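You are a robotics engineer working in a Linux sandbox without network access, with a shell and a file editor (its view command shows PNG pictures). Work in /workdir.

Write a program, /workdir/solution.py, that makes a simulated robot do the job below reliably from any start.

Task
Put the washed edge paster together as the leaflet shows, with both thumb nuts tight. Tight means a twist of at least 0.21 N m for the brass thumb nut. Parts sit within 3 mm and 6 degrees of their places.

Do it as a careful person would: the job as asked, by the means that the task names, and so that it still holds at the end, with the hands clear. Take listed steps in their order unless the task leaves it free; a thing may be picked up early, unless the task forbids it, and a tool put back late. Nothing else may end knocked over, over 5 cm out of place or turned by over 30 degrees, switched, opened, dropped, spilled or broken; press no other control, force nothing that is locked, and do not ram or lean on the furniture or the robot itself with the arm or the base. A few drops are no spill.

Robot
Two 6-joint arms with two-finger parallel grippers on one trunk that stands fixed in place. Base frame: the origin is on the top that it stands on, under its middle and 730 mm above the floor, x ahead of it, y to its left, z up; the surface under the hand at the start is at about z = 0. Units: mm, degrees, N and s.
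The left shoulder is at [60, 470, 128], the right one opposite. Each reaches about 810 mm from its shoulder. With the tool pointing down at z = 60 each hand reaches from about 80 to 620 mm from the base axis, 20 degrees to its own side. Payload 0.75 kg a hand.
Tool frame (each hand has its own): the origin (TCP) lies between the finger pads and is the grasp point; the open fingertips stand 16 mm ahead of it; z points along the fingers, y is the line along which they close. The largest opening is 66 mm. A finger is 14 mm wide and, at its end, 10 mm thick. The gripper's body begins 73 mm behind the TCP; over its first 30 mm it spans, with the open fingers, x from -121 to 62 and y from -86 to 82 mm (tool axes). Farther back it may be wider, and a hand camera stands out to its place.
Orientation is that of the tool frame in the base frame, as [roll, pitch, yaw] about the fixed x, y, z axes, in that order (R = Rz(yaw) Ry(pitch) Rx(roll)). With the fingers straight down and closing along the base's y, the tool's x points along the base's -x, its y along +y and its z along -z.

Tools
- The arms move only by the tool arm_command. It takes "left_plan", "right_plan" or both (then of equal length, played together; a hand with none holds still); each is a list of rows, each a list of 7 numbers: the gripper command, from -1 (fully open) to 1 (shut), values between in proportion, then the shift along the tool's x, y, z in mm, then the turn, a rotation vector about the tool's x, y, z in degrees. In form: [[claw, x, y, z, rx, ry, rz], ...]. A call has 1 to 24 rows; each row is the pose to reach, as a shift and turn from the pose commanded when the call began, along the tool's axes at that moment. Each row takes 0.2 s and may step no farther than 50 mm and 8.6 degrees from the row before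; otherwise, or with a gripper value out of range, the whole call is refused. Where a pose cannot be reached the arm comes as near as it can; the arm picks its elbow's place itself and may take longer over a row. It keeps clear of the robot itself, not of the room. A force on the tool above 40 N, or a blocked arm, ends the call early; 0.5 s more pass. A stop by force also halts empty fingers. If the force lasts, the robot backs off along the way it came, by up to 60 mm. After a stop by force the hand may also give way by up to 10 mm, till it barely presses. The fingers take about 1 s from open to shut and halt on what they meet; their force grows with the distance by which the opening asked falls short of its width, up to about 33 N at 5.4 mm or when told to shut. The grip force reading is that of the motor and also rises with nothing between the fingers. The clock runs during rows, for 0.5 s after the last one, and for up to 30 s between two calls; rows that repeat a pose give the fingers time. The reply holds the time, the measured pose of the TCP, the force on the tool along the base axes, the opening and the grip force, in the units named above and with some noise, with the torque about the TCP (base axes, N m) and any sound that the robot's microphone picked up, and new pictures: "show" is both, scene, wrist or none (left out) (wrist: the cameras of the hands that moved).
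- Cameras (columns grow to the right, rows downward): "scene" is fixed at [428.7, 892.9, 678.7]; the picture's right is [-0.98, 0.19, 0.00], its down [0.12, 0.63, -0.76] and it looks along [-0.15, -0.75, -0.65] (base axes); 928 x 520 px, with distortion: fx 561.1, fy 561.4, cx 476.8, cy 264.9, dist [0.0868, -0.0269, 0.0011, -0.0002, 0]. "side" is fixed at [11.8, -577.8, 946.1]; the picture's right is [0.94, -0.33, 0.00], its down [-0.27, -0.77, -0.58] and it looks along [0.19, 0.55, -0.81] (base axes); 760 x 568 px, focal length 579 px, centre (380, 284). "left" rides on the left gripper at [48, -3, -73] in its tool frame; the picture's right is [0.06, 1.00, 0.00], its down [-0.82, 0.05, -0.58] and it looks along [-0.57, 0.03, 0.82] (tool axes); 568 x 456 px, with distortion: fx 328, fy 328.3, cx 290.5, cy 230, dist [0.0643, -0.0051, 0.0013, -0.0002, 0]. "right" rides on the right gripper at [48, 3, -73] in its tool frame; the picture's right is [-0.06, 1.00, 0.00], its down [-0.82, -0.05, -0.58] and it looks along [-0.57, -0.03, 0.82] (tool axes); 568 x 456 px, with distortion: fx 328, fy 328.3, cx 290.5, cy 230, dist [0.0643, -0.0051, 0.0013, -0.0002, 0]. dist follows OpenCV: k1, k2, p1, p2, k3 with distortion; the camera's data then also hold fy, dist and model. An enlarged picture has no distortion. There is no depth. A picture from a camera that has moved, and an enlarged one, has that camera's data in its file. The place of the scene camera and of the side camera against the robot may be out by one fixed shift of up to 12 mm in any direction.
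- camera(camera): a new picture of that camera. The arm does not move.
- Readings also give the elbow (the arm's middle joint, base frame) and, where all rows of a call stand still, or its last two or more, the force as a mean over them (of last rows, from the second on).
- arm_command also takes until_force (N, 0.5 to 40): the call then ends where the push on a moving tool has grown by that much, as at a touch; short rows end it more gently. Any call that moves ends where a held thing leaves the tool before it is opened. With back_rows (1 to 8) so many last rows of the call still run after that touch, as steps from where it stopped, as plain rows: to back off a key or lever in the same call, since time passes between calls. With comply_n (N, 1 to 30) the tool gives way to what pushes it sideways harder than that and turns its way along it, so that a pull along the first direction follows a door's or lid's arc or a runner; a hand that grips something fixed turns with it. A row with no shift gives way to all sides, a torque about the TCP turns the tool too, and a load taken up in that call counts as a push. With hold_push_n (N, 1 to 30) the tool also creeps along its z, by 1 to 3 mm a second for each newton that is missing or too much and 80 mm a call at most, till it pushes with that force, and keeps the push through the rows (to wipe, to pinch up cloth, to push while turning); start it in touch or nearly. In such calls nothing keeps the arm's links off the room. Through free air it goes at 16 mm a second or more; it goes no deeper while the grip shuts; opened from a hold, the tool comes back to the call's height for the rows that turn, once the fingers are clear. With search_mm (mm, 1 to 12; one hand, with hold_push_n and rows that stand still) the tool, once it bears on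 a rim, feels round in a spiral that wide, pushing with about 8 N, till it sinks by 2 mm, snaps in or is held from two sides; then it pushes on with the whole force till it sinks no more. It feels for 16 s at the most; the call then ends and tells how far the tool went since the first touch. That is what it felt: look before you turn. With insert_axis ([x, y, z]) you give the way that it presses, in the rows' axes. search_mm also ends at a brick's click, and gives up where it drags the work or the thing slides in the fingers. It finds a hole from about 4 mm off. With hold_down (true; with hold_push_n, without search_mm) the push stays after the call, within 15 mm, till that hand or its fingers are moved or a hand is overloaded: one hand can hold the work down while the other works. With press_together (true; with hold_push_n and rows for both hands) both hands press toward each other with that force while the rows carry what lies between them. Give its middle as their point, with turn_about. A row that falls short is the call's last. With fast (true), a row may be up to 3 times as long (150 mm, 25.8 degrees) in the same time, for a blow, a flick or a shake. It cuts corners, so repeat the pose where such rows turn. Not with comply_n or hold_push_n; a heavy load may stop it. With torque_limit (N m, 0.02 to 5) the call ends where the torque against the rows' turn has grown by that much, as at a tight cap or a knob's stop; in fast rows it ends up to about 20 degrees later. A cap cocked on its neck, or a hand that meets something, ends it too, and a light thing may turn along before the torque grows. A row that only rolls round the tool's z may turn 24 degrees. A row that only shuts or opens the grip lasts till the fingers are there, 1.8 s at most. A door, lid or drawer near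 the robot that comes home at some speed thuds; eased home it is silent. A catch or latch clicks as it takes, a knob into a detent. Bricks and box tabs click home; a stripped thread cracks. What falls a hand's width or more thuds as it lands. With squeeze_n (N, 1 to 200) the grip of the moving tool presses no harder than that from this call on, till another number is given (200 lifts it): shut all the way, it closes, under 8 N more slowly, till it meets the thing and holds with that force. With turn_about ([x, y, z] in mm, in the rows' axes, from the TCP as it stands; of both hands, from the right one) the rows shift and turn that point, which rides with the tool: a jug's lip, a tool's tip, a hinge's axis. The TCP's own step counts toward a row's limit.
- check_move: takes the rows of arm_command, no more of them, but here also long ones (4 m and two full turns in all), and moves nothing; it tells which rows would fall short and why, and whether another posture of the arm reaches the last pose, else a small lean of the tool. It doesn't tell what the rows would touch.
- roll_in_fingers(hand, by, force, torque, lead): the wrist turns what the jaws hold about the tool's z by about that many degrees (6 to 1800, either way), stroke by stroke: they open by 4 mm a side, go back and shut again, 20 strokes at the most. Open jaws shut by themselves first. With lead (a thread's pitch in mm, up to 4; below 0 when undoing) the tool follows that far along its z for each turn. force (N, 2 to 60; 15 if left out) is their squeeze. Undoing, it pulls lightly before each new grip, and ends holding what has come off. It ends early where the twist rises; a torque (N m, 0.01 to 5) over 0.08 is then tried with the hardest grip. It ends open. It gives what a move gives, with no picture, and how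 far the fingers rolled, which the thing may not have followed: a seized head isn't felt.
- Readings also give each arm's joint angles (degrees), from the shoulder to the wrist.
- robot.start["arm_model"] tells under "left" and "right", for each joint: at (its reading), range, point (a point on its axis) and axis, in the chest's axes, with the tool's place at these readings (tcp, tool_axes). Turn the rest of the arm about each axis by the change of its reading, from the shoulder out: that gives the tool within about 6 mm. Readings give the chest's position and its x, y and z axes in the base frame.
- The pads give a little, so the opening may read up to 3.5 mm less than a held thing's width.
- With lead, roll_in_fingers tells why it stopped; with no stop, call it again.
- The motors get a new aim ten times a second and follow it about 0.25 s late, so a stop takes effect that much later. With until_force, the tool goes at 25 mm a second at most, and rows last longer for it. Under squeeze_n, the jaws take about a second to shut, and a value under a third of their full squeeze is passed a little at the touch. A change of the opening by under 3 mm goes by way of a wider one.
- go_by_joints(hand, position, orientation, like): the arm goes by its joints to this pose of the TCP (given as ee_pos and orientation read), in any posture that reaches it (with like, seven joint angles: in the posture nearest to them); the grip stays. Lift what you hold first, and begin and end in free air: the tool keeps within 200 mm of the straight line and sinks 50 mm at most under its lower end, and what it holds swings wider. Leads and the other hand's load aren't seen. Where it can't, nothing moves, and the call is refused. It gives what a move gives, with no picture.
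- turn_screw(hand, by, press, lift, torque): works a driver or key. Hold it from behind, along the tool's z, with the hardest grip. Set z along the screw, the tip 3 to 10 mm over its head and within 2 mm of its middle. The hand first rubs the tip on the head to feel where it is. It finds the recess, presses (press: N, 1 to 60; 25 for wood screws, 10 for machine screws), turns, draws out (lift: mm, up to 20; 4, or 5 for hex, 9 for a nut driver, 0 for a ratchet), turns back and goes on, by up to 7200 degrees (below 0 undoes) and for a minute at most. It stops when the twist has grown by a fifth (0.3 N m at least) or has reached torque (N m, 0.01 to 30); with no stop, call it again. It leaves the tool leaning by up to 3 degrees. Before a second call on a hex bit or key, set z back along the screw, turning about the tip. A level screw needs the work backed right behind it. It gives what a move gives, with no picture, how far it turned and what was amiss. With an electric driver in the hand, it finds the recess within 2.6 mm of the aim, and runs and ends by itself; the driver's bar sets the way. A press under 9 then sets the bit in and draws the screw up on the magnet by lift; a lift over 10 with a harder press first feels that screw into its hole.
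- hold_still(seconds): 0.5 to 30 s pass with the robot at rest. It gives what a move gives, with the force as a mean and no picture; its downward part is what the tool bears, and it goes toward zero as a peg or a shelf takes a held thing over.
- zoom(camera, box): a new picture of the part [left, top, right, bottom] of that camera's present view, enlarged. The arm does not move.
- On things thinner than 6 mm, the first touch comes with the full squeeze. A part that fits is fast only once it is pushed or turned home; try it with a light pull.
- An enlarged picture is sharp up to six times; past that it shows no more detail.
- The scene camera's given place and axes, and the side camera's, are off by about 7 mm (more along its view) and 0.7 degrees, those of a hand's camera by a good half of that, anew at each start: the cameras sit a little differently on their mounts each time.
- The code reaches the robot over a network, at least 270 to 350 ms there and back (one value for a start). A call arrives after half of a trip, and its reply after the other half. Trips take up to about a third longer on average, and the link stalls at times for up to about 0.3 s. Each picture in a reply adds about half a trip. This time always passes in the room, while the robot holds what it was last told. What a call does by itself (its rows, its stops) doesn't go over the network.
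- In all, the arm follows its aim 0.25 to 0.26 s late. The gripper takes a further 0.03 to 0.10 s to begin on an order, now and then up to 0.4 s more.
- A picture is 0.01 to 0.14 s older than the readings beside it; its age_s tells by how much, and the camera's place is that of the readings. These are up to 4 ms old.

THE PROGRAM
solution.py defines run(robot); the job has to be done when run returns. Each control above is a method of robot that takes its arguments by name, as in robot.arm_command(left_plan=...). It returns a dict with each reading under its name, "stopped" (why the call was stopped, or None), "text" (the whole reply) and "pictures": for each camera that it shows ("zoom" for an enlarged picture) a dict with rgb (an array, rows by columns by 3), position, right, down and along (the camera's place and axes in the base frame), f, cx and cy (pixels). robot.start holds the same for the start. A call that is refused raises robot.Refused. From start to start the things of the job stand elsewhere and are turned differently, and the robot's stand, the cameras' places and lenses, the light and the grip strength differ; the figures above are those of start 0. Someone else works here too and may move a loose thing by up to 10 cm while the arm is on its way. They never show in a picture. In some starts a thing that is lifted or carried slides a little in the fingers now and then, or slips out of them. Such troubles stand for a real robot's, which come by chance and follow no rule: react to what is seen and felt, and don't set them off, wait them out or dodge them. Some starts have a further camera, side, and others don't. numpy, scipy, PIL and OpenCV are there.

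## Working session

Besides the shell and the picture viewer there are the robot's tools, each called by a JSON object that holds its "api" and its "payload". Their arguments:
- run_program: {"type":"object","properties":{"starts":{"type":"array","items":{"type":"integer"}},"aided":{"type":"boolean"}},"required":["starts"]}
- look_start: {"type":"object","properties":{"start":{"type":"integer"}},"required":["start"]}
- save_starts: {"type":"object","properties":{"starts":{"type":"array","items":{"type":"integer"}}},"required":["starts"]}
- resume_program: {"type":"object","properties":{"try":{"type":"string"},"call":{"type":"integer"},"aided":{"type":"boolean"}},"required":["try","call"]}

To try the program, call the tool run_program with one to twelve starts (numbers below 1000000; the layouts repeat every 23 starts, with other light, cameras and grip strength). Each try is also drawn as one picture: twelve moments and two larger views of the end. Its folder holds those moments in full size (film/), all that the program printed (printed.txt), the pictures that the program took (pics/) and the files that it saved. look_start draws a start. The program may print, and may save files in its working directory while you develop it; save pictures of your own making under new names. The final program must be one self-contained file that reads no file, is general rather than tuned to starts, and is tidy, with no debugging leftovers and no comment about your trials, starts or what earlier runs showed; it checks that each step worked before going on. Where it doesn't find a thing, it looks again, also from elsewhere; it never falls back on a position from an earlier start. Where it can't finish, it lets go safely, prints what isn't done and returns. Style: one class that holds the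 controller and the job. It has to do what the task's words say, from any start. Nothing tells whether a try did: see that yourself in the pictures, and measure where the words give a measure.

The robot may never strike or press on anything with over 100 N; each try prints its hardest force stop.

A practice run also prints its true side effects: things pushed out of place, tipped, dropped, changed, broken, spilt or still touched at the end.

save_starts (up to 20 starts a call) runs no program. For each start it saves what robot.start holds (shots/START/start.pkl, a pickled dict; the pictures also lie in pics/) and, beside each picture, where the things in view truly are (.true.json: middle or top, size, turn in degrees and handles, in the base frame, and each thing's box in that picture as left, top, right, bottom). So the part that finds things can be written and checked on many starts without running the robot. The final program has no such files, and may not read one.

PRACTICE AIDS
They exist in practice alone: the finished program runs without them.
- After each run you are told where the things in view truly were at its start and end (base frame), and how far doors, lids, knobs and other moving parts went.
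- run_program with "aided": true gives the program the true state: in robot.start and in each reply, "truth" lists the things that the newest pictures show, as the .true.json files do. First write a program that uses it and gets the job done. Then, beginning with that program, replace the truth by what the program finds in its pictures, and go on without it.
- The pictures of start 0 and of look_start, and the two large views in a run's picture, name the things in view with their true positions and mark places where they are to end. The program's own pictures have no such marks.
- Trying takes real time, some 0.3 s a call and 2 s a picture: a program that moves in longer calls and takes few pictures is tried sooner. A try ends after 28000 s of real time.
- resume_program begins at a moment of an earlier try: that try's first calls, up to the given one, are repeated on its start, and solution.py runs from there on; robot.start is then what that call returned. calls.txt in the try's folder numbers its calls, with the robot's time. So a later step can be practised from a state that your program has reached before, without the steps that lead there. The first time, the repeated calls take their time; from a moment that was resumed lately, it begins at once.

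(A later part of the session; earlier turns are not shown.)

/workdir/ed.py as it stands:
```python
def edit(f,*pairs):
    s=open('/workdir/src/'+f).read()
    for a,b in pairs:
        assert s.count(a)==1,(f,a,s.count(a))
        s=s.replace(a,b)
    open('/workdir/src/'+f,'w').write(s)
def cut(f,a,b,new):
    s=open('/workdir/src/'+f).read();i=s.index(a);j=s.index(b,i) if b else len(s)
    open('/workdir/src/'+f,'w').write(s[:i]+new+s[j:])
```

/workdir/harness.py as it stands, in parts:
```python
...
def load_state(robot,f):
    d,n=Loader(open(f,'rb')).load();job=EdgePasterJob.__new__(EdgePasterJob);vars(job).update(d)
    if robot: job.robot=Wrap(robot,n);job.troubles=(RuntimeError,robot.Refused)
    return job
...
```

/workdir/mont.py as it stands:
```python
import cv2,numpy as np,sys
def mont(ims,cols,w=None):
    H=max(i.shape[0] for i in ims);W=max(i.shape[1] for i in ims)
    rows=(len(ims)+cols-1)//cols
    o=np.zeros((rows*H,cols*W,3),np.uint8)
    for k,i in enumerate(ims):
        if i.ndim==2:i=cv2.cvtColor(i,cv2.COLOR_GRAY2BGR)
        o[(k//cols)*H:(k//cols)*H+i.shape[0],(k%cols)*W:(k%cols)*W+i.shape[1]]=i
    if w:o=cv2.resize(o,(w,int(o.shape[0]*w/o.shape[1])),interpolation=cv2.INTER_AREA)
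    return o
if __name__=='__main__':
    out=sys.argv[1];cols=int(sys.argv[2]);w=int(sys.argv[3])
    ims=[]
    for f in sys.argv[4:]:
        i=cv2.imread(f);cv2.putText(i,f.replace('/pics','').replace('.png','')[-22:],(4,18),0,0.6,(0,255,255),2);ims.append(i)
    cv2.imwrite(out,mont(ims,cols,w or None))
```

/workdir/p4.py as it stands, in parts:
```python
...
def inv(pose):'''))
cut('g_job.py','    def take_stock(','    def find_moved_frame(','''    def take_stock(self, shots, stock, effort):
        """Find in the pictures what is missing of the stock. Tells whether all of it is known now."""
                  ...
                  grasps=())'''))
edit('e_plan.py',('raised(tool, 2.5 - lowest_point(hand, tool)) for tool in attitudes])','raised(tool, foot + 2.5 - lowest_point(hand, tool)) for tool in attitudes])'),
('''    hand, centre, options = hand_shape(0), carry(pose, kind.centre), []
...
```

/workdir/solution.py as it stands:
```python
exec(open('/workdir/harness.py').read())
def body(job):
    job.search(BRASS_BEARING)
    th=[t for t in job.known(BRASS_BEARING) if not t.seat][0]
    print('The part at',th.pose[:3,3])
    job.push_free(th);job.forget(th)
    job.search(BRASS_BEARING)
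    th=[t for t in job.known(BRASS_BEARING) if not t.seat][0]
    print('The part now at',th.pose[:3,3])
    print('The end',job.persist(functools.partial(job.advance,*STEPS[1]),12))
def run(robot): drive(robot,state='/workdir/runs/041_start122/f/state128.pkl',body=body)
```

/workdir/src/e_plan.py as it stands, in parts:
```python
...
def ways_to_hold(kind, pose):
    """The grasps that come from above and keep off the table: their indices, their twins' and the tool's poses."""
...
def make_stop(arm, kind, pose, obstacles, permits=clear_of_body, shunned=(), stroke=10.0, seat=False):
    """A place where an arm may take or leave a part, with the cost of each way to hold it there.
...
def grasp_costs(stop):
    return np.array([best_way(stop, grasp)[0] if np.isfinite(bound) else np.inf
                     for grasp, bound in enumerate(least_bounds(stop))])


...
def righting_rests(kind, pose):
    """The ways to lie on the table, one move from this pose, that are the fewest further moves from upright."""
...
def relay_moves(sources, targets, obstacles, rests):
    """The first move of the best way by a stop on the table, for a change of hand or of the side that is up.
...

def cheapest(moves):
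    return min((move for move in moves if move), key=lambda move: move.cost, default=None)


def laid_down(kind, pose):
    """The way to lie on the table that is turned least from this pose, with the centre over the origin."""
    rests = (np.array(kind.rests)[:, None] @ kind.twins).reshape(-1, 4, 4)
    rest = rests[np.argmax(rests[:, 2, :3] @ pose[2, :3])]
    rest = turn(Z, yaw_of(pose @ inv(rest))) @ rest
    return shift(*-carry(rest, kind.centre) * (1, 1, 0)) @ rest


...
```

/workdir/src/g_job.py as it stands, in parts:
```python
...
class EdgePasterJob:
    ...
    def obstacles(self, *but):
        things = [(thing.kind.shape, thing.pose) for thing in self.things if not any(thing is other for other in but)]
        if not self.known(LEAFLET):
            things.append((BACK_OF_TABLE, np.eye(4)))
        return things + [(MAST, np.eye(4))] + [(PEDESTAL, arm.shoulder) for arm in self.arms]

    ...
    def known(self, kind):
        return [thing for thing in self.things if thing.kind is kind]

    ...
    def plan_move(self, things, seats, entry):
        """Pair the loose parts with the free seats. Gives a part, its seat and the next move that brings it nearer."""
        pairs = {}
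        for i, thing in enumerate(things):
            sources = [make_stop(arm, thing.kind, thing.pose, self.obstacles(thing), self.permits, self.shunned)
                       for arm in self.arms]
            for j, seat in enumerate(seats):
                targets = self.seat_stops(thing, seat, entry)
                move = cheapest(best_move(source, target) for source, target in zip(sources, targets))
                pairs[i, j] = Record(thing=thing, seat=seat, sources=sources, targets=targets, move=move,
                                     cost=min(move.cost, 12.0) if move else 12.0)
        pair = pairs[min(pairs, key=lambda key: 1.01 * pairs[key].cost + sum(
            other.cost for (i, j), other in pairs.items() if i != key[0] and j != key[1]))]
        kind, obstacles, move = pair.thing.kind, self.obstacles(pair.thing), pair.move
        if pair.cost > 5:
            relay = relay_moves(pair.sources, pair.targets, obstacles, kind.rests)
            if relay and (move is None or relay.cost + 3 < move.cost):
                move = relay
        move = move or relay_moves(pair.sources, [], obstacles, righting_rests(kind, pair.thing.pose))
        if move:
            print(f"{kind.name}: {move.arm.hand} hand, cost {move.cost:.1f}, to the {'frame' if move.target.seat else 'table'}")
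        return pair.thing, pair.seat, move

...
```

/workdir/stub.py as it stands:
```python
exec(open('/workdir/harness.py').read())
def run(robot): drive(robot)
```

```bash
cd /workdir && sed 's/\[[0-9]*\]//g' runs/044_start122/log.txt | cut -c1-170 | head -70; grep truth runs/044_start122/replies.txt | python3 -c "
import sys,json
last={}
for l in sys.stdin:
    n,_,j=l.split(' ',2)
    for t in json.loads(j):
        if 'brass b' in t['name']:
            c=tuple(round(v/3)*3 for v in t['centre'])
            if c not in last: print(n,t['name'],c,t.get('yaw'),t.get('tilt'));last[c]=1
"
```

```text
  brass bearing: 0.52@[ 95. 206.  13.] 0.36@[ 78. 188.  13.] 0.36@[ 96. 206.  16.]
The part at [ 94.79 206.12  12.63]
  brass bearing: 0.71@[ 70. 158.  13.] 0.51@[ 63. 147.  -0.] 0.39@[ 64. 151.  -0.]
The part now at [ 69.7  158.25  12.85]
== call 157 t=351.3 brass bearing
== call 179 t=393.0 brass bearing
  brass bearing: 0.78@[124. 138.  13.] 0.69@[113. 116.  13.] 0.65@[121. 139.  16.]
== call 205 t=440.4 brass bearing
  brass bearing: 0.80@[137.  62.  13.] 0.79@[147.  84.  13.] 0.65@[144.  86.  16.]
== call 231 t=488.2 brass bearing
  brass bearing: 0.71@[132.  36.  13.] 0.53@[117.  17.  13.] 0.41@[132.  37.  16.]
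== call 260 t=537.5 brass bearing
  brass bearing: 0.74@[161.   2.  13.] 0.67@[155. -22.  13.] 0.66@[155. -22.  13.]
brass bearing: left hand, cost 11.8, to the table
  brass bearing: 0.78 of 287 [-0.9 -0.8  0.   0.2  0.2  0. ]
  at the part [ 0.4  0.2  0.2 -0.1  0.3  0.1]
  closed to 31.7 on 32
    z 34.2 miss [-0.1 -0.7 -0.4 -0.3  0.2  0. ]
  held brass bearing: 0.79 of 235 [-0.7  0.2  0.8  0.2  4.2 -0.2] 31.7
  held brass bearing: 0.70 of 234 [ 0.2 -0.  -0.2  0.   0.  -0.1] 31.7
    z 16.0 miss [-0.1  1.4 -1.5  0.3  0.5  0.1]
    z 8.0 miss [-0.   1.1 -1.6  0.3  0.5  0.1]
    z 3.0 miss [-0.1  1.1 -1.5 -0.1  0.5  0.3]
    z -1.5 miss [ 0.4 -0.5  1.7 -0.1  0.3  0.2]
== call 293 t=603.6 brass bearing
brass bearing: right hand, cost 0.7, to the frame
  brass bearing: 0.83 of 400 [ 1.2  0.5 -0.8 -0.2 -0.   0.3]
  at the part [-0.  -0.5 -0.3  0.2 -0.  -0.1]
  closed to 26.0 on 26
    z 21.2 miss [ 0.2 -1.  -1.4 -0.5  0.1 -0.1]
  held brass bearing: 0.83 of 400 [-0.9 -0.1 -0.5  0.3 -0.1 -0. ] 26.0
  vantage 
  held brass bearing: 0.86 of 400 [ 0.1  0.  -0.3 -0.  -0.   0. ] 26.0
  frame: 0.81 of 400 [ 0.6  0.1 -0.1 -0.  -0.   0.1]
  room 4.9
    z 105.9 miss [-0.   0.   0.2 -0.1 -0.  -0. ]
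  held brass bearing: 0.88 of 400 [ 0.  -0.  -0.   0.1 -0.  -0. ] 26.0
  frame: 0.81 of 400 [ 0.   0.4 -0.  -0.1 -0.   0.2]
  room 4.9
    z 98.0 miss [-0.9  0.1 -0.5 -0.2  0.1 -0.1]
    lining up [-0.9  0.1  4.5] [-0.2  0.1 -0.1]
    lining up [-0.6  0.2  3.4] [-0.1  0.1 -0. ]
    lining up [-0.2 -0.1  3.2] [-0.2  0.1 -0.1]
    dip 4.5 0.0 z 93.0 [-0.1 -0.5 -4.4 -1.   0.5 -0.1]
    z 33.5 miss [ 0.2 -0.4  0.4 -0.2 -0.   0.1]
== call 319 t=652.7 brass bearing
  frame: 0.77 of 400 [ 0.1 -0.1 -0.1 -0.   0.  -0. ]
  seated brass bearing: 0.69 of 400 [-0.3  0.  -0.8 -0.3 -0.3 -0.2]
== call 322 t=656.8 brass bearing
The end True
129 brass bearing (90, 195, 12) 40.0 90
129 brass bearing (273, 108, 45) -84.0 0
148 brass bearing (81, 177, 12) 38.0 90
149 brass bearing (66, 147, 12) 53.0 90
175 brass bearing (87, 141, 12) 75.0 90
176 brass bearing (120, 126, 12) 50.0 90
201 brass bearing (129, 105, 12) 25.0 90
202 brass bearing (141, 72, 12) -4.0 90
227 brass bearing (135, 54, 12) 35.0 90
228 brass bearing (126, 27, 12) 35.0 90
256 brass bearing (138, 6, 12) -20.0 90
257 brass bearing (156, -12, 12) 16.0 90
259 brass bearing (159, -12, 12) 58.0 90
282 brass bearing (159, -12, 36) 76.0 90
284 brass bearing (279, -150, 153) 160.0 3
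285 brass bearing (279, -153, 42) 160.0 3
287 brass bearing (279, -153, 27) 160.0 3
288 brass bearing (279, -153, 18) 160.0 3
289 brass bearing (279, -153, 15) 160.0 3
290 brass bearing (279, -153, 12) 160.0 4
306 brass bearing (279, -156, 33) 159.0 1
308 brass bearing (288, -45, 144) 96.0 0
310 brass bearing (288, -48, 117) 96.0 0
312 brass bearing (288, -45, 111) 96.0 0
313 brass bearing (288, -45, 108) 96.0 0
314 brass bearing (288, -48, 108) 96.0 0
315 brass bearing (288, -48, 102) 96.0 1
316 brass bearing (288, -48, 45) 96.0 0
317 brass bearing (291, -45, 45) 96.0 0
```

```bash
cd /workdir && export OMP_NUM_THREADS=1 OPENBLAS_NUM_THREADS=1 && ls runs/044_start122/f/state*; cat > t50.py <<'E'
exec(open('/workdir/harness.py').read())
job=load_state(None,'/workdir/runs/044_start122/f/state157.pkl')
job.permits=clear_of_body
th=[t for t in job.known(BRASS_BEARING) if not t.seat][0]
print(th.pose.round(2))
for xy in ((70,158),(124,138),(137,62),(132,36),(161,2)):
    pose=th.pose.copy();pose[:2,3]=xy
    obs=job.obstacles(th)
    ways=ways_to_hold(BRASS_BEARING,pose)
    src=[make_stop(a,BRASS_BEARING,pose,obs) for a in job.arms]
    print(xy,len(ways.grasps),[np.isfinite(s.bounds).sum() for s in src],[sorted(set(np.flatnonzero(np.isfinite(grasp_costs(s)))//72)) for s in src],[np.isfinite(grasp_costs(s)).sum() for s in src],[round(grasp_costs(s).min(),1) for s in src])
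    rr=righting_rests(BRASS_BEARING,pose)
    m=relay_moves(src,[],obs,rr);print('  ',len(rr),m and m.cost)
E
python3 t50.py
```

```text
runs/044_start122/f/state157.pkl
runs/044_start122/f/state179.pkl
runs/044_start122/f/state205.pkl
runs/044_start122/f/state231.pkl
runs/044_start122/f/state260.pkl
runs/044_start122/f/state293.pkl
runs/044_start122/f/state319.pkl
runs/044_start122/f/state322.pkl
[[ -0.    -0.88  -0.47  69.7 ]
 [  0.     0.47  -0.88 158.25]
 [  1.    -0.     0.    12.85]
 [  0.     0.     0.     1.  ]]
(70, 158) 22 [np.int64(21), np.int64(10)] [[np.int64(2)], [np.int64(2)]] [np.int64(12), np.int64(2)] [np.float64(1.6), np.float64(2.1)]
   1 None
(124, 138) 22 [np.int64(22), np.int64(10)] [[np.int64(2)], [np.int64(2)]] [np.int64(15), np.int64(3)] [np.float64(1.5), np.float64(2.0)]
   1 None
(137, 62) 22 [np.int64(21), np.int64(13)] [[np.int64(2)], [np.int64(2)]] [np.int64(12), np.int64(7)] [np.float64(1.5), np.float64(1.6)]
   1 None
(132, 36) 22 [np.int64(21), np.int64(15)] [[np.int64(2)], [np.int64(2)]] [np.int64(11), np.int64(6)] [np.float64(1.5), np.float64(1.5)]
   1 None
(161, 2) 22 [np.int64(18), np.int64(16)] [[np.int64(2)], [np.int64(2)]] [np.int64(12), np.int64(11)] [np.float64(1.7), np.float64(1.8)]
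   1 None
```

```bash
cd /workdir && export OMP_NUM_THREADS=1 OPENBLAS_NUM_THREADS=1 && python3 - <<'E'
from ed import *
edit('e_plan.py',('''def cheapest(moves):''','''def stop_anywhere(arm, kind, rest):
    """A stop that stands for any free place where the part lies this way."""
    ways = ways_to_hold(kind, rest)
    return Record(arm=arm, kind=kind, ways=ways, bounds=ways.costs,
                  known={grasp: (ways.costs[ways.grasps == grasp].min(), rest) for grasp in ways.grasps})


def righting_move(sources, obstacles):
    """A move that lays a part nearer to upright on a free place, or else to where that can be done next; or None."""
    kind, pose = sources[0].kind, sources[0].pose
    rests = righting_rests(kind, pose)
    return relay_moves(sources, [], obstacles, rests) or cheapest(
        relay_moves(sources, [stop_anywhere(source.arm, kind, rest) for source in sources], obstacles,
                    [laid_down(kind, pose)]) for rest in rests)


def cheapest(moves):'''))
edit('g_job.py',('''relay_moves(pair.sources, [], obstacles, righting_rests(kind, pair.thing.pose))''','''righting_move(pair.sources, obstacles)'''))
E
cat >> t50.py <<'E'
    t0=time.time();m=righting_move(src,obs);print('   now',m and (m.cost,m.leave[:3].round(1).tolist()),time.time()-t0)
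    if m:
        src=[make_stop(a,BRASS_BEARING,m.leave,obs) for a in job.arms];m=righting_move(src,obs);print('   then',m and (m.cost,m.leave[:3].round(1).tolist()))
E
python3 t50.py
```

```text
[[ -0.    -0.88  -0.47  69.7 ]
 [  0.     0.47  -0.88 158.25]
 [  1.    -0.     0.    12.85]
 [  0.     0.     0.     1.  ]]
(70, 158) 22 [np.int64(21), np.int64(10)] [[np.int64(2)], [np.int64(2)]] [np.int64(12), np.int64(2)] [np.float64(1.6), np.float64(2.1)]
   1 None
   now (np.float64(11.264686765391865), [[-0.0, -1.0, 0.2, 367.8], [0.0, -0.2, -1.0, 280.8], [1.0, 0.0, 0.0, 13.0]]) 0.576876163482666
   then (np.float64(16.940272186404513), [[-0.2, 1.0, 0.0, 400.0], [-1.0, -0.2, 0.0, 270.0], [0.0, 0.0, 1.0, 0.0]])
(124, 138) 22 [np.int64(22), np.int64(10)] [[np.int64(2)], [np.int64(2)]] [np.int64(15), np.int64(3)] [np.float64(1.5), np.float64(2.0)]
   1 None
   now (np.float64(10.841726002980288), [[0.0, -1.0, -0.1, 131.6], [0.0, 0.1, -1.0, 160.9], [1.0, 0.0, 0.0, 13.0]]) 0.5258281230926514
   then (np.float64(16.925321669112197), [[-0.2, 1.0, 0.0, 400.0], [-1.0, -0.2, 0.0, 270.0], [0.0, 0.0, 1.0, 0.0]])
(137, 62) 22 [np.int64(21), np.int64(13)] [[np.int64(2)], [np.int64(2)]] [np.int64(12), np.int64(7)] [np.float64(1.5), np.float64(1.6)]
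   1 None
   now (np.float64(10.835674311883398), [[0.0, -1.0, -0.1, 131.6], [0.0, 0.1, -1.0, 160.9], [1.0, 0.0, 0.0, 13.0]]) 0.5222737789154053
   then (np.float64(16.925321669112197), [[-0.2, 1.0, 0.0, 400.0], [-1.0, -0.2, 0.0, 270.0], [0.0, 0.0, 1.0, 0.0]])
(132, 36) 22 [np.int64(21), np.int64(15)] [[np.int64(2)], [np.int64(2)]] [np.int64(11), np.int64(6)] [np.float64(1.5), np.float64(1.5)]
   1 None
   now (np.float64(10.836198250148438), [[0.0, -1.0, -0.1, 131.6], [0.0, 0.1, -1.0, 160.9], [1.0, 0.0, 0.0, 13.0]]) 0.4837956428527832
   then (np.float64(16.925321669112197), [[-0.2, 1.0, 0.0, 400.0], [-1.0, -0.2, 0.0, 270.0], [0.0, 0.0, 1.0, 0.0]])
(161, 2) 22 [np.int64(18), np.int64(16)] [[np.int64(2)], [np.int64(2)]] [np.int64(12), np.int64(11)] [np.float64(1.7), np.float64(1.8)]
   1 None
   now (np.float64(11.000696120757503), [[0.0, -1.0, -0.1, 131.6], [0.0, 0.1, -1.0, 160.9], [1.0, 0.0, 0.0, 13.0]]) 0.5544116497039795
   then (np.float64(16.925321669112197), [[-0.2, 1.0, 0.0, 400.0], [-1.0, -0.2, 0.0, 270.0], [0.0, 0.0, 1.0, 0.0]])
```

```bash
cd /workdir && export OMP_NUM_THREADS=1 OPENBLAS_NUM_THREADS=1 && cp stub.py solution.py && (nice -n 19 python3 mc.py "range(500,800)" > mc3.txt 2>&1 &)
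```

```text
(no output)
```

{"api": "run_program", "payload": {"starts": [123,124,125,126,127,128,129,130], "aided": true}}

```text
start 123: the program ran to its end; ended at 1380 s after 710 calls; force stops 0; side effects: none; picture: runs/045_start123/film.png
truly, at the start (base frame, mm): edge paster frame middle [312.0, -100.0, 59.0], turned -90.0 degrees; white paste trough middle [302.0, 123.0, 13.0], turned -31.0 degrees; brass bearing middle [275.0, 255.0, 12.0], turned -107.0 degrees; blue bearing middle [532.0, 204.0, 17.0], turned 25.0 degrees; keeper plate middle [452.0, -45.0, 6.0], turned -49.0 degrees; brass bearing middle [395.0, 67.0, 12.0], turned -46.0 degrees; blue bearing middle [148.0, 55.0, 17.0], turned -172.0 degrees; keeper plate middle [466.0, -186.0, 6.0], turned -110.0 degrees; steel paste roller middle [131.0, -199.0, 21.0], turned 71.0 degrees; grey rubber roller middle [412.0, -244.0, 15.0], turned -180.0 degrees; red paste wiper middle [129.0, 339.0, 16.0], turned 180.0 degrees; yellow feed table middle [420.0, 293.0, 39.0], turned 113.0 degrees; brass thumb nut middle [256.0, -414.0, 9.0], turned -157.0 degrees; brass thumb nut middle [387.0, -592.0, 9.0], turned -22.0 degrees; letter a block middle [323.0, 486.0, 14.0], turned -90.0 degrees; letter e block middle [255.0, 486.0, 14.0], turned -96.0 degrees
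truly, at the end (base frame, mm): edge paster frame middle [311.0, -101.0, 59.0], turned -90.0 degrees; white paste trough middle [320.0, -101.0, 27.0], turned 89.0 degrees; brass bearing middle [320.0, -23.0, 46.0], turned 89.0 degrees; blue bearing middle [320.0, -23.0, 75.0], turned 90.0 degrees; keeper plate middle [321.0, -22.0, 99.0], turned -91.0 degrees; brass bearing middle [318.0, -178.0, 46.0], turned -91.0 degrees; blue bearing middle [319.0, -179.0, 75.0], turned 90.0 degrees; keeper plate middle [319.0, -179.0, 99.0], turned 89.0 degrees; steel paste roller middle [319.0, -110.0, 52.0], turned -91.0 degrees; grey rubber roller middle [320.0, -101.0, 86.0], turned -90.0 degrees; red paste wiper middle [355.0, -102.0, 52.0], turned -90.0 degrees; yellow feed table middle [270.0, -100.0, 53.0], turned -91.0 degrees; brass thumb nut middle [343.0, -23.0, 113.0], turned 64.0 degrees; brass thumb nut middle [342.0, -179.0, 113.0], turned -38.0 degrees; letter a block middle [323.0, 486.0, 14.0], turned -90.0 degrees; letter e block middle [255.0, 486.0, 14.0], turned -96.0 degrees
Trouble: the trough is not where it was.
The edge paster is put together, and both thumb nuts are tight. 
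real 1371 cpu 150 calls 710

start 124: the program ran to its end; ended at 1227 s after 1051 calls; force stops 0; side effects: none; picture: runs/045_start124/film.png
truly, at the start (base frame, mm): edge paster frame middle [322.0, -98.0, 59.0], turned -86.0 degrees; white paste trough middle [157.0, 186.0, 13.0], turned -17.0 degrees; brass bearing middle [75.0, 297.0, 12.0], turned -130.0 degrees; blue bearing middle [274.0, 63.0, 17.0], turned -168.0 degrees; keeper plate middle [173.0, -195.0, 6.0], turned 78.0 degrees; brass bearing middle [470.0, 12.0, 12.0], turned -132.0 degrees; blue bearing middle [456.0, 298.0, 17.0], turned -90.0 degrees; keeper plate middle [176.0, -280.0, 6.0], turned -1.0 degrees; steel paste roller middle [358.0, -410.0, 34.0], turned -71.0 degrees; grey rubber roller middle [471.0, -160.0, 15.0], turned -108.0 degrees; red paste wiper middle [165.0, 95.0, 38.0], turned -162.0 degrees; yellow feed table middle [379.0, 99.0, 39.0], turned -13.0 degrees; brass thumb nut middle [256.0, -555.0, 9.0], turned 66.0 degrees; brass thumb nut middle [222.0, -387.0, 9.0], turned -49.0 degrees; roller cradle middle [388.0, -389.0, 18.0], turned -71.0 degrees; leaflet middle [624.0, -100.0, 133.0], turned -90.0 degrees
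truly, at the end (base frame, mm): edge paster frame middle [322.0, -98.0, 59.0], turned -86.0 degrees; white paste trough middle [329.0, -98.0, 27.0], turned -86.0 degrees; brass bearing middle [324.0, -21.0, 46.0], turned 94.0 degrees; blue bearing middle [336.0, -176.0, 75.0], turned 94.0 degrees; keeper plate middle [335.0, -175.0, 99.0], turned -86.0 degrees; brass bearing middle [336.0, -175.0, 46.0], turned 94.0 degrees; blue bearing middle [324.0, -20.0, 75.0], turned 95.0 degrees; keeper plate middle [325.0, -20.0, 99.0], turned 94.0 degrees; steel paste roller middle [332.0, -108.0, 52.0], turned -86.0 degrees; grey rubber roller middle [330.0, -98.0, 86.0], turned -85.0 degrees; red paste wiper middle [165.0, 95.0, 38.0], turned -162.0 degrees; yellow feed table middle [379.0, 99.0, 39.0], turned -13.0 degrees; brass thumb nut middle [173.0, -471.0, 8.0], turned 104.0 degrees; brass thumb nut middle [359.0, -174.0, 113.0], turned 16.0 degrees; letter a block middle [323.0, 486.0, 14.0], turned -90.0 degrees; letter e block middle [255.0, 486.0, 14.0], turned -96.0 degrees
Trouble: the thumb nut is not where it was.
Trouble: the right hand was held up: out of reach.
KeyError: 'cap' 
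real 1317 cpu 206 calls 1051

start 125: the program ran to its end; ended at 1326 s after 735 calls; force stops 0; side effects: none; picture: runs/045_start125/film.png
truly, at the start (base frame, mm): edge paster frame middle [267.0, -78.0, 59.0], turned -85.0 degrees; white paste trough middle [271.0, 288.0, 13.0], turned 31.0 degrees; brass bearing middle [537.0, 248.0, 12.0], turned -97.0 degrees; blue bearing middle [135.0, -59.0, 17.0], turned -14.0 degrees; keeper plate middle [87.0, -5.0, 6.0], turned -8.0 degrees; brass bearing middle [62.0, 286.0, 12.0], turned 102.0 degrees; blue bearing middle [125.0, 177.0, 17.0], turned -142.0 degrees; keeper plate middle [179.0, -285.0, 6.0], turned -78.0 degrees; steel paste roller middle [343.0, -318.0, 34.0], turned -97.0 degrees; grey rubber roller middle [447.0, -188.0, 20.0], turned 90.0 degrees; red paste wiper middle [236.0, 105.0, 38.0], turned 100.0 degrees; yellow feed table middle [393.0, 146.0, 39.0], turned -104.0 degrees; brass thumb nut middle [94.0, -222.0, 9.0], turned 174.0 degrees; brass thumb nut middle [259.0, -255.0, 9.0], turned -147.0 degrees; roller cradle middle [379.0, -312.0, 18.0], turned -97.0 degrees; leaflet middle [574.0, -50.0, 133.0], turned -90.0 degrees
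truly, at the end (base frame, mm): edge paster frame middle [267.0, -78.0, 59.0], turned -85.0 degrees; white paste trough middle [275.0, -77.0, 27.0], turned 95.0 degrees; brass bearing middle [282.0, -155.0, 46.0], turned -85.0 degrees; blue bearing middle [282.0, -155.0, 75.0], turned -85.0 degrees; keeper plate middle [267.0, 1.0, 99.0], turned -85.0 degrees; brass bearing middle [268.0, 1.0, 46.0], turned 95.0 degrees; blue bearing middle [268.0, 1.0, 75.0], turned 95.0 degrees; keeper plate middle [282.0, -154.0, 99.0], turned -85.0 degrees; steel paste roller middle [275.0, -86.0, 52.0], turned -85.0 degrees; grey rubber roller middle [275.0, -78.0, 86.0], turned -85.0 degrees; red paste wiper middle [312.0, -74.0, 52.0], turned -85.0 degrees; yellow feed table middle [225.0, -82.0, 53.0], turned -85.0 degrees; brass thumb nut middle [291.0, 3.0, 113.0], turned 0.0 degrees; brass thumb nut middle [305.0, -153.0, 113.0], turned 27.0 degrees; letter a block middle [273.0, 536.0, 14.0], turned -90.0 degrees; letter h block middle [273.0, 598.0, 14.0], turned -82.0 degrees
The edge paster is put together, and both thumb nuts are tight. 
real 1349 cpu 160 calls 735

start 126: the program ran to its end; ended at 1298 s after 829 calls; force stops 0; side effects: none; picture: runs/045_start126/film.png
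truly, at the start (base frame, mm): edge paster frame middle [354.0, -1.0, 59.0], turned -6.0 degrees; white paste trough middle [223.0, 165.0, 13.0], turned -49.0 degrees; brass bearing middle [542.0, 319.0, 12.0], turned 68.0 degrees; blue bearing middle [200.0, 415.0, 17.0], turned -31.0 degrees; keeper plate middle [268.0, -178.0, 6.0], turned -68.0 degrees; brass bearing middle [336.0, 283.0, 12.0], turned -161.0 degrees; blue bearing middle [399.0, 317.0, 17.0], turned -1.0 degrees; keeper plate middle [128.0, 58.0, 6.0], turned -94.0 degrees; steel paste roller middle [363.0, -247.0, 34.0], turned -90.0 degrees; grey rubber roller middle [134.0, -238.0, 15.0], turned 135.0 degrees; red paste wiper middle [206.0, 293.0, 38.0], turned -3.0 degrees; yellow feed table middle [458.0, 196.0, 39.0], turned -97.0 degrees; brass thumb nut middle [76.0, -296.0, 9.0], turned -14.0 degrees; brass thumb nut middle [492.0, -316.0, 9.0], turned -3.0 degrees; roller cradle middle [398.0, -237.0, 18.0], turned -90.0 degrees; leaflet middle [619.0, 2.0, 133.0], turned -91.0 degrees
truly, at the end (base frame, mm): edge paster frame middle [354.0, -1.0, 59.0], turned -6.0 degrees; white paste trough middle [354.0, 8.0, 27.0], turned 174.0 degrees; brass bearing middle [433.0, 0.0, 46.0], turned -6.0 degrees; blue bearing middle [432.0, 0.0, 75.0], turned -6.0 degrees; keeper plate middle [432.0, -1.0, 99.0], turned -5.0 degrees; brass bearing middle [276.0, 15.0, 46.0], turned 174.0 degrees; blue bearing middle [276.0, 15.0, 75.0], turned -6.0 degrees; keeper plate middle [277.0, 16.0, 99.0], turned 174.0 degrees; steel paste roller middle [364.0, 7.0, 52.0], turned -6.0 degrees; grey rubber roller middle [353.0, 7.0, 86.0], turned 175.0 degrees; red paste wiper middle [358.0,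 43.0, 52.0], turned -6.0 degrees; yellow feed table middle [350.0, -43.0, 53.0], turned -6.0 degrees; brass thumb nut middle [434.0, 22.0, 113.0], turned 38.0 degrees; brass thumb nut middle [279.0, 38.0, 113.0], turned 57.0 degrees; letter a block middle [323.0, 636.0, 14.0], turned -90.0 degrees; letter e block middle [255.0, 636.0, 14.0], turned -96.0 degrees
Trouble: the trough is not where it was.
Trouble: the right hand was held up: stopped in row 9 (right hand): the held thing left the tool; the commanded pose is now the measured one.
The edge paster is put together, and both thumb nuts are tight. 
real 1276 cpu 111 calls 829

start 127: the program ran to its end; ended at 1812 s after 991 calls; force stops 0; side effects: none; picture: runs/045_start127/film.png
truly, at the start (base frame, mm): edge paster frame middle [196.0, -177.0, 59.0], turned 2.0 degrees; white paste trough middle [289.0, -23.0, 13.0], turned 64.0 degrees; brass bearing middle [70.0, 45.0, 12.0], turned 105.0 degrees; blue bearing middle [64.0, 274.0, 17.0], turned 7.0 degrees; keeper plate middle [477.0, 19.0, 6.0], turned 164.0 degrees; brass bearing middle [212.0, 175.0, 12.0], turned 0.0 degrees; blue bearing middle [317.0, 193.0, 17.0], turned -83.0 degrees; keeper plate middle [187.0, 78.0, 6.0], turned 44.0 degrees; steel paste roller middle [373.0, -231.0, 34.0], turned -93.0 degrees; grey rubber roller middle [133.0, -332.0, 15.0], turned -158.0 degrees; red paste wiper middle [427.0, 102.0, 38.0], turned 18.0 degrees; yellow feed table middle [646.0, 327.0, 39.0], turned -83.0 degrees; brass thumb nut middle [233.0, -369.0, 9.0], turned 71.0 degrees; brass thumb nut middle [389.0, -14.0, 9.0], turned 23.0 degrees; letter a block middle [323.0, 586.0, 14.0], turned -90.0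 degrees; letter e block middle [255.0, 586.0, 14.0], turned -96.0 degrees
truly, at the end (base frame, mm): edge paster frame middle [196.0, -177.0, 59.0], turned 2.0 degrees; white paste trough middle [196.0, -169.0, 27.0], turned 2.0 degrees; brass bearing middle [118.0, -172.0, 46.0], turned -178.0 degrees; blue bearing middle [274.0, -166.0, 75.0], turned -178.0 degrees; keeper plate middle [273.0, -166.0, 99.0], turned -177.0 degrees; brass bearing middle [274.0, -165.0, 46.0], turned 2.0 degrees; blue bearing middle [117.0, -171.0, 75.0], turned 2.0 degrees; keeper plate middle [118.0, -172.0, 99.0], turned -178.0 degrees; steel paste roller middle [206.0, -168.0, 52.0], turned 3.0 degrees; grey rubber roller middle [196.0, -169.0, 86.0], turned -178.0 degrees; red paste wiper middle [193.0, -132.0, 52.0], turned 2.0 degrees; yellow feed table middle [198.0, -219.0, 53.0], turned 2.0 degrees; brass thumb nut middle [116.0, -149.0, 113.0], turned -60.0 degrees; brass thumb nut middle [272.0, -142.0, 113.0], turned 118.0 degrees; letter a block middle [323.0, 586.0, 14.0], turned -90.0 degrees; letter e block middle [255.0, 586.0, 14.0], turned -96.0 degrees
Trouble: the trough is not where it was.
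Trouble: the trough has slid too far in the fingers.
Trouble: the rubber roller has slid too far in the fingers.
Trouble: the right hand was held up: stopped in row 9 (right hand): the held thing left the tool; the commanded pose is now the measured one.
Trouble: the thumb nut does not go in.
The edge paster is put together, and both thumb nuts are tight. 
real 1742 cpu 182 calls 991

start 128: the program ran to its end; ended at 1859 s after 909 calls; force stops 0; side effects: none; picture: runs/045_start128/film.png
truly, at the start (base frame, mm): edge paster frame middle [323.0, -22.0, 59.0], turned -102.0 degrees; white paste trough middle [48.0, 142.0, 13.0], turned 64.0 degrees; brass bearing middle [402.0, 271.0, 12.0], turned -3.0 degrees; blue bearing middle [190.0, 262.0, 17.0], turned 46.0 degrees; keeper plate middle [184.0, -197.0, 6.0], turned 25.0 degrees; brass bearing middle [553.0, 341.0, 12.0], turned 111.0 degrees; blue bearing middle [335.0, 460.0, 17.0], turned 178.0 degrees; keeper plate middle [156.0, -65.0, 6.0], turned 162.0 degrees; steel paste roller middle [435.0, -286.0, 26.0], turned -14.0 degrees; grey rubber roller middle [258.0, -421.0, 15.0], turned 79.0 degrees; red paste wiper middle [326.0, 188.0, 38.0], turned -135.0 degrees; yellow feed table middle [325.0, 342.0, 39.0], turned 89.0 degrees; brass thumb nut middle [81.0, -130.0, 9.0], turned -101.0 degrees; brass thumb nut middle [197.0, -345.0, 9.0], turned -123.0 degrees; roller cradle middle [399.0, -264.0, 18.0], turned -92.0 degrees; leaflet middle [605.0, 66.0, 133.0], turned -90.0 degrees
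truly, at the end (base frame, mm): edge paster frame middle [323.0, -22.0, 59.0], turned -102.0 degrees; white paste trough middle [331.0, -23.0, 27.0], turned 78.0 degrees; brass bearing middle [348.0, 53.0, 46.0], turned 78.0 degrees; blue bearing middle [347.0, 53.0, 75.0], turned -102.0 degrees; keeper plate middle [315.0, -99.0, 99.0], turned 78.0 degrees; brass bearing middle [315.0, -100.0, 46.0], turned -102.0 degrees; blue bearing middle [315.0, -101.0, 75.0], turned 78.0 degrees; keeper plate middle [347.0, 54.0, 99.0], turned 78.0 degrees; steel paste roller middle [329.0, -33.0, 52.0], turned -102.0 degrees; grey rubber roller middle [331.0, -24.0, 86.0], turned 78.0 degrees; red paste wiper middle [366.0, -31.0, 52.0], turned -102.0 degrees; yellow feed table middle [282.0, -13.0, 53.0], turned -102.0 degrees; brass thumb nut middle [369.0, 48.0, 113.0], turned -116.0 degrees; brass thumb nut middle [337.0, -105.0, 113.0], turned 64.0 degrees; letter a block middle [323.0, 586.0, 14.0], turned -90.0 degrees; letter e block middle [255.0, 586.0, 14.0], turned -96.0 degrees
Trouble: the brass bearing is not in its place.
Trouble: the brass bearing was not found.
Trouble: the thumb nut has left the fingers.
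Trouble: the right hand was held up: stopped in row 1 (right hand): the held thing left the tool; the commanded pose is now the measured one.
The edge paster is put together, and both thumb nuts are tight. 
real 2057 cpu 474 calls 909

start 129: the program ran to its end; ended at 1247 s after 1051 calls; force stops 0; side effects: none; picture: runs/045_start129/film.png
truly, at the start (base frame, mm): edge paster frame middle [400.0, -23.0, 59.0], turned 103.0 degrees; white paste trough middle [232.0, 171.0, 13.0], turned -117.0 degrees; brass bearing middle [446.0, 214.0, 12.0], turned 132.0 degrees; blue bearing middle [319.0, 424.0, 17.0], turned 5.0 degrees; keeper plate middle [241.0, -92.0, 6.0], turned -91.0 degrees; brass bearing middle [73.0, 185.0, 12.0], turned 58.0 degrees; blue bearing middle [127.0, 20.0, 17.0], turned -71.0 degrees; keeper plate middle [276.0, -316.0, 6.0], turned -12.0 degrees; steel paste roller middle [399.0, -267.0, 34.0], turned -101.0 degrees; grey rubber roller middle [247.0, -291.0, 15.0], turned 71.0 degrees; red paste wiper middle [122.0, -47.0, 38.0], turned 164.0 degrees; yellow feed table middle [408.0, 347.0, 39.0], turned -24.0 degrees; brass thumb nut middle [236.0, -147.0, 9.0], turned -133.0 degrees; brass thumb nut middle [222.0, -465.0, 9.0], turned 140.0 degrees; roller cradle middle [435.0, -264.0, 18.0], turned -101.0 degrees; leaflet middle [624.0, -50.0, 133.0], turned -90.0 degrees
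truly, at the end (base frame, mm): edge paster frame middle [400.0, -23.0, 59.0], turned 103.0 degrees; white paste trough middle [392.0, -25.0, 27.0], turned 103.0 degrees; brass bearing middle [374.0, 51.0, 46.0], turned 103.0 degrees; blue bearing middle [375.0, 51.0, 75.0], turned 103.0 degrees; keeper plate middle [375.0, 50.0, 99.0], turned -77.0 degrees; brass bearing middle [410.0, -102.0, 46.0], turned 103.0 degrees; blue bearing middle [410.0, -102.0, 75.0], turned -77.0 degrees; keeper plate middle [410.0, -100.0, 99.0], turned -77.0 degrees; steel paste roller middle [390.0, -15.0, 52.0], turned 103.0 degrees; grey rubber roller middle [393.0, -25.0, 86.0], turned 103.0 degrees; red paste wiper middle [122.0, -47.0, 38.0], turned 164.0 degrees; yellow feed table middle [408.0, 347.0, 39.0], turned -24.0 degrees; brass thumb nut middle [387.0, -106.0, 113.0], turned 25.0 degrees; letter a block middle [323.0, 536.0, 14.0], turned -90.0 degrees; letter e block middle [255.0, 536.0, 14.0], turned -96.0 degrees; letter h block middle [323.0, 598.0, 14.0], turned -82.0 degrees
Trouble: the thumb nut is not where it was.
KeyError: 'cap' 
real 1260 cpu 150 calls 1051

start 130: the program ran to its end; ended at 1206 s after 671 calls; force stops 0; side effects: none; picture: runs/045_start130/film.png
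truly, at the start (base frame, mm): edge paster frame middle [337.0, -14.0, 59.0], turned -111.0 degrees; white paste trough middle [294.0, 212.0, 13.0], turned -145.0 degrees; brass bearing middle [363.0, 302.0, 12.0], turned 53.0 degrees; blue bearing middle [183.0, 30.0, 17.0], turned 159.0 degrees; keeper plate middle [475.0, -352.0, 6.0], turned 137.0 degrees; brass bearing middle [426.0, 147.0, 12.0], turned -103.0 degrees; blue bearing middle [76.0, 268.0, 17.0], turned -107.0 degrees; keeper plate middle [201.0, -299.0, 6.0], turned 33.0 degrees; steel paste roller middle [316.0, -290.0, 34.0], turned -80.0 degrees; grey rubber roller middle [245.0, -264.0, 17.0], turned -111.0 degrees; red paste wiper middle [283.0, 407.0, 38.0], turned -84.0 degrees; yellow feed table middle [413.0, 414.0, 39.0], turned -90.0 degrees; brass thumb nut middle [275.0, -442.0, 9.0], turned -72.0 degrees; brass thumb nut middle [111.0, 22.0, 9.0], turned 104.0 degrees; roller cradle middle [349.0, -275.0, 18.0], turned -80.0 degrees; leaflet middle [610.0, 4.0, 133.0], turned -89.0 degrees
truly, at the end (base frame, mm): edge paster frame middle [336.0, -14.0, 59.0], turned -111.0 degrees; white paste trough middle [344.0, -16.0, 27.0], turned -111.0 degrees; brass bearing middle [315.0, -89.0, 46.0], turned -112.0 degrees; blue bearing middle [316.0, -89.0, 75.0], turned -111.0 degrees; keeper plate middle [315.0, -88.0, 99.0], turned 68.0 degrees; brass bearing middle [372.0, 57.0, 46.0], turned -111.0 degrees; blue bearing middle [373.0, 56.0, 75.0], turned -112.0 degrees; keeper plate middle [372.0, 57.0, 99.0], turned -112.0 degrees; steel paste roller middle [340.0, -26.0, 52.0], turned -112.0 degrees; grey rubber roller middle [344.0, -16.0, 86.0], turned 68.0 degrees;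 red paste wiper middle [378.0, -29.0, 52.0], turned -111.0 degrees; yellow feed table middle [297.0, 1.0, 53.0], turned -112.0 degrees; brass thumb nut middle [337.0, -98.0, 113.0], turned -107.0 degrees; brass thumb nut middle [394.0, 48.0, 113.0], turned 148.0 degrees; letter a block middle [323.0, 586.0, 14.0], turned -90.0 degrees; letter e block middle [255.0, 586.0, 14.0], turned -96.0 degrees
The edge paster is put together, and both thumb nuts are tight. 
real 1208 cpu 103 calls 671
```

```bash
cd /workdir; for r in 124 129; do echo "=== $r"; sed 's/\[[0-9]*\]//g' runs/045_start$r/log.txt | grep -n -A45 "thumb nut is not where" | cut -c1-170; awk '{print $NF}' runs/045_start$r/calls.txt | sort | uniq -c;  grep truth runs/045_start$r/replies.txt | python3 -c "
import sys,json
last={}
for l in sys.stdin:
    n,_,j=l.split(' ',2)
    for t in json.loads(j):
        if 'nut' in t['name']:
            c=tuple(round(v/3)*3 for v in t['centre'])
            if c not in last and c[2]<30: print(n,t['name'],c,t.get('yaw'),t.get('tilt'));last[c]=1
"; done; awk '{print $2}' mc3.txt | sort | uniq -c
```

```text
=== 124
287:Trouble: the thumb nut is not where it was.
288-== call 369 t=695.6 thumb nut
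289-  thumb nut: 0.76@[ 171. -526.   -1.] 0.70@[ 170. -527.   17.] 0.56@[ 173. -533.    5.]
290-thumb nut: right hand, cost 0.5, to the frame
291-  thumb nut: 0.85 of 318 [-1.1  1.1 -1.1  0.2  0.1  1.7]
292-  at the part [-0.4 -0.4 -0.9 -0.   0.2  0.1]
293-  closed to 26.9 on 27.5
294-    z 21.4 miss [ 0.   0.4 -0.5 -0.1 -0.1  0.6]
295-  held thumb nut: 0.86 of 235 [ 0.1 -0.   0.   0.1 -0.7  0. ] 26.9
296-  vantage [20, 44]
297-  held thumb nut: 0.81 of 238 [ 0.2  0.  -0.5 -0.   0.7  0. ] 26.9
298-  frame: 0.79 of 316 [-0.5  0.2  0.   0.   0.   0. ]
299-  room 11.4
300-    z 143.1 miss [ 1.2 -1.2 -0.6  0.1 -0.2 -0.1]
301-    z 132.1 miss [ 0.6 -2.1 -0.8 -0.1  0.  -0.2]
302-  held thumb nut: 0.83 of 236 [-0.2 -0.   0.4  0.  -0.7  0. ] 26.9
303-  frame: 0.87 of 277 [ 0.3 -0.1 -0.   0.  -0.  -0.1]
304-  room 11.3
305-    z 124.0 miss [-0.4 -0.7  0.7 -0.1 -0.1 -0.1]
306-    lining up [-0.4 -0.7  5.7] [-0.1 -0.1 -0.1]
307-    lining up [-0.9 -0.4  1.8] [-0.4  0.2  0.2]
308-    lining up [-0.5 -0.3  1.6] [-0.4  0.1  0.2]
309-    lining up [-0.2  0.2  1.6] [-0.3  0.  -0.2]
310-    dip 4.5 0.0 z 119.0 [ 0.2  0.6 -2.8 -0.7  0.3 -0.2]
311-    dip 4 3.5 z 119.0 [ 0.2  0.7 -6.3 -1.1  0.6  0.1]
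312-    z 111.5 miss [ 0.7  0.8  0.5  0.1 -0.1  0.2]
313-== call 441 t=765.4 thumb nut
314-  frame: 0.84 of 373 [ 0.1 -0.  -0.   0.  -0.   0. ]
315-  seated thumb nut: 0.70 of 318 [-0.1  0.4 -0.4  0.5  0.5 -0.2]
316-== call 444 t=767.9 thumb nut
317-  frame: 0.74 of 382 [ 0.1  1.3  0.5 -0.1  0.  -0. ]
318-    at the nut [-1.  -0.6 17. ]
319-    at the nut [-0.  -0.8  8. ]
320-    at the nut [1.1 0.5 5.2]
321-    at the nut [ 0.6 -0.1  1.7]
322-    at the nut [ 0.2 -0.4  0.3]
323-    wrist 159 twist 0.03 foot 112.0
324-    at the nut [-0.9  0.6  0.3]
325-    at the nut [0.3 0.2 0.5]
326-    wrist 160 twist 0.03 foot 110.7
327-    at the nut [-0.7  1.2  1.8]
328-    at the nut [-1.4 -0.2 -1.1]
329-    at the nut [-0.5  0.4  0.2]
330-    wrist 160 twist 0.00 foot 109.3
331-    at the nut [-0.5  0.9  1. ]
332-    at the nut [-0.5  0.3 -0.4]
    384 arm_command
     83 camera
    579 check_move
      5 go_by_joints
1 brass thumb nut (255, -555, 9) 66.0 0
1 brass thumb nut (222, -387, 9) -49.0 0
367 brass thumb nut (168, -522, 9) 66.0 0
777 brass thumb nut (171, -498, 9) 83.0 0
778 brass thumb nut (174, -471, 9) 104.0 0
=== 129
366:Trouble: the thumb nut is not where it was.
367-== call 550 t=1018.5 thumb nut
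368-  thumb nut: 0.80@[ 166. -520.   -0.] 0.78@[ 163. -520.   17.] 0.68@[ 155. -520.    6.]
369-Traceback (most recent call last):
370-  File "<string>", line 79, in drive
371-  File "/workdir/src/g_job.py", line 891, in run
372-    while steps and self.persist(functools.partial(self.advance, *steps), 8 + 8 * len(steps)):
373-                    ~~~~~~~~~~~~^^^^^^^^^^^^^^^^^^^^^^^^^^^^^^^^^^^^^^^^^^^^^^^^^^^^^^^^^^^^^^^^^^^^^^
374-  File "/workdir/src/g_job.py", line 871, in persist
375-    if action():
376-       ~~~~~~^^
377-  File "<string>", line 67, in _adv
378-  File "/workdir/src/g_job.py", line 855, in advance
379-    self.push_free(thing)
380-    ~~~~~~~~~~~~~~^^^^^^^
381-  File "/workdir/src/g_job.py", line 430, in push_free
382-    push = plan_push(self.arms, thing.kind, thing.pose, self.obstacles(thing), self.permits)
383-  File "/workdir/src/e_plan.py", line 300, in plan_push
384-    and all(permits(push.arm, tool, 0) for tool in tools)):
385-        ~~~^^^^^^^^^^^^^^^^^^^^^^^^^^^^^^^^^^^^^^^^^^^^^^
386-  File "/workdir/src/e_plan.py", line 300, in <genexpr>
387-    and all(permits(push.arm, tool, 0) for tool in tools)):
388-            ~~~~~~~^^^^^^^^^^^^^^^^^^^
389-  File "/workdir/src/g_job.py", line 71, in permits
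390-    return "fall short" not in self.robot.check_move(**{arm.hand + "_plan": rows})["text"]
391-                               ~~~~~~~~~~~~~~~~~~~~~^^^^^^^^^^^^^^^^^^^^^^^^^^^^^^
392-  File "<string>", line 9, in call
393-KeyError: 'cap'
    394 arm_command
     84 camera
    569 check_move
      4 go_by_joints
1 brass thumb nut (237, -147, 9) -133.0 0
1 brass thumb nut (222, -465, 9) 140.0 0
548 brass thumb nut (159, -522, 9) 150.0 0
      6 drag
    233 move
      5 push
```

```bash
cd /workdir && sed 's/\[[0-9]*\]//g' runs/045_start124/log.txt | tail -42 | grep -v "^  File\|^    [a-z~ ]*[~^]" | cut -c1-190; grep -v truth runs/045_start124/replies.txt | awk '$1>=765 && $1<=800' | cut -c1-150; grep -c . runs/045_start129/replies.txt; tail -5 runs/045_start129/calls.txt; grep -n "check_move" runs/045_start129/replies.txt | head -3
```

```text
    at the nut [-0.1  2.   1.3]
    at the nut [ 0.4  0.7 -0.5]
    wrist 31 twist 0.10 foot 105.3
    wrist 159 twist 0.07 foot 105.3
    at the nut [ 0.   0.5 -0.7]
    wrist 32 twist 0.01 foot 105.0
   SAID 492 stopped in row 10 (right hand): the torque grew by the amount asked; the commanded pose is now the measured one
    wrist 103 twist -0.30 foot 105.0
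    twists [0.12 0.3  0.4 ]
  frame: 0.86 of 232 [-0.7 -0.6  0.1 -0.   0.   0. ]
  seated thumb nut: 0.69 of 311 [ 0.1 -0.2 -1.   0.1 -0.2 -0.1]
== call 502 t=893.5 thumb nut
   SAID 695 right hand out of reach, approached as far as the arm can: row 2 (row 2: the arm would meet the robot's body; short by 4.0 mm and 0.0 degrees)
Trouble: the right hand was held up: out of reach.
== call 696 t=1005.7 thumb nut
== call 781 t=1080.6 thumb nut
  thumb nut: 0.83@[ 175. -474.   -0.] 0.65@[ 174. -472.   17.] 0.64@[ 183. -471.    6.]
Traceback (most recent call last):
KeyError: 'cap'
769 arm_command t=1057.0 right pos=[344.8, -471.8, 287.1] F=[-0.2, 0.1, -0.2] op=1.5 gf=0.1 stop=None 
770 arm_command t=1061.8 right pos=[174.3, -555.9, 66.1] F=[1.2, -1.1, 3.5] op=1.5 gf=0.1 stop=None 
771 arm_command t=1063.1 right pos=[173.3, -555.5, 53.0] F=[0.8, -1.3, 3.0] op=1.5 gf=0.1 stop=None 
772 arm_command t=1064.4 right pos=[173.7, -556.4, 39.3] F=[-0.3, -0.4, 3.4] op=1.5 gf=0.1 stop=None 
773 arm_command t=1065.7 right pos=[173.5, -556.4, 32.1] F=[-0.3, -0.6, 2.7] op=1.5 gf=0.0 stop=None 
774 arm_command t=1066.7 right pos=[173.5, -556.4, 27.1] F=[0.7, -1.6, 3.1] op=1.5 gf=0.1 stop=None 
775 arm_command t=1067.8 right pos=[173.3, -555.8, 26.4] F=[0.6, -1.9, 3.2] op=1.5 gf=0.1 stop=None 
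776 arm_command t=1068.9 right pos=[172.7, -555.1, 25.3] F=[0.7, -0.3, 3.4] op=1.5 gf=0.0 stop=None 
777 arm_command t=1071.8 right pos=[186.4, -524.7, 26.1] F=[2.0, -2.3, -3.5] op=1.4 gf=0.2 stop=None 
778 arm_command t=1074.5 right pos=[199.0, -494.2, 27.1] F=[2.5, -3.1, 0.2] op=1.4 gf=0.0 stop=None 
779 arm_command t=1075.5 right pos=[199.0, -494.0, 27.0] F=[0.6, 1.0, -0.4] op=1.5 gf=0.7 stop=None 
780 arm_command t=1077.0 right pos=[197.1, -499.4, 35.9] F=[-0.1, 0.4, -5.5] op=1.5 gf=0.0 stop=None 
781 arm_command t=1080.6 right pos=[194.9, -500.0, 166.4] F=[-0.3, 0.2, -4.0] op=1.5 gf=0.1 stop=None 
782 arm_command t=1082.5 right pos=[195.0, -500.1, 167.5] F=[-0.2, -0.7, -3.4] op=65.9 gf=0.0 stop=None 
783 arm_command t=1086.8 right pos=[231.6, -513.9, 230.1] F=[-0.2, 0.3, -1.4] op=65.9 gf=0.1 stop=None 
785 arm_command t=1088.4 right pos=[232.9, -514.6, 229.6] F=[0.1, 0.6, 3.5] op=65.9 gf=0.1 stop=None 
787 arm_command t=1122.9 right pos=[344.4, -470.1, 285.4] F=[-5.0, 1.0, -4.3] op=65.9 gf=0.2 stop=None 
1449
1047 1245.3 s check_move
1048 1245.6 s check_move
1049 1246.0 s check_move
1050 1246.3 s check_move
1051 1246.7 s check_move
```

```bash
cd /workdir && ls runs/045_start129/pics | tail -8; ls runs/045_start129/film | tail -3;  ls runs/045_start129/f/state* | sort -V | tail -2; ls runs/045_start124/f/state* | sort -V | tail -4
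```

```text
593_right.json
593_right.png
599_right.json
599_right.png
603_right.json
603_right.png
605_right.json
605_right.png
09_928s.png
10_1086s.png
11_1247s.png
runs/045_start129/f/state543.pkl
runs/045_start129/f/state550.pkl
runs/045_start124/f/state444.pkl
runs/045_start124/f/state502.pkl
runs/045_start124/f/state696.pkl
runs/045_start124/f/state781.pkl
```

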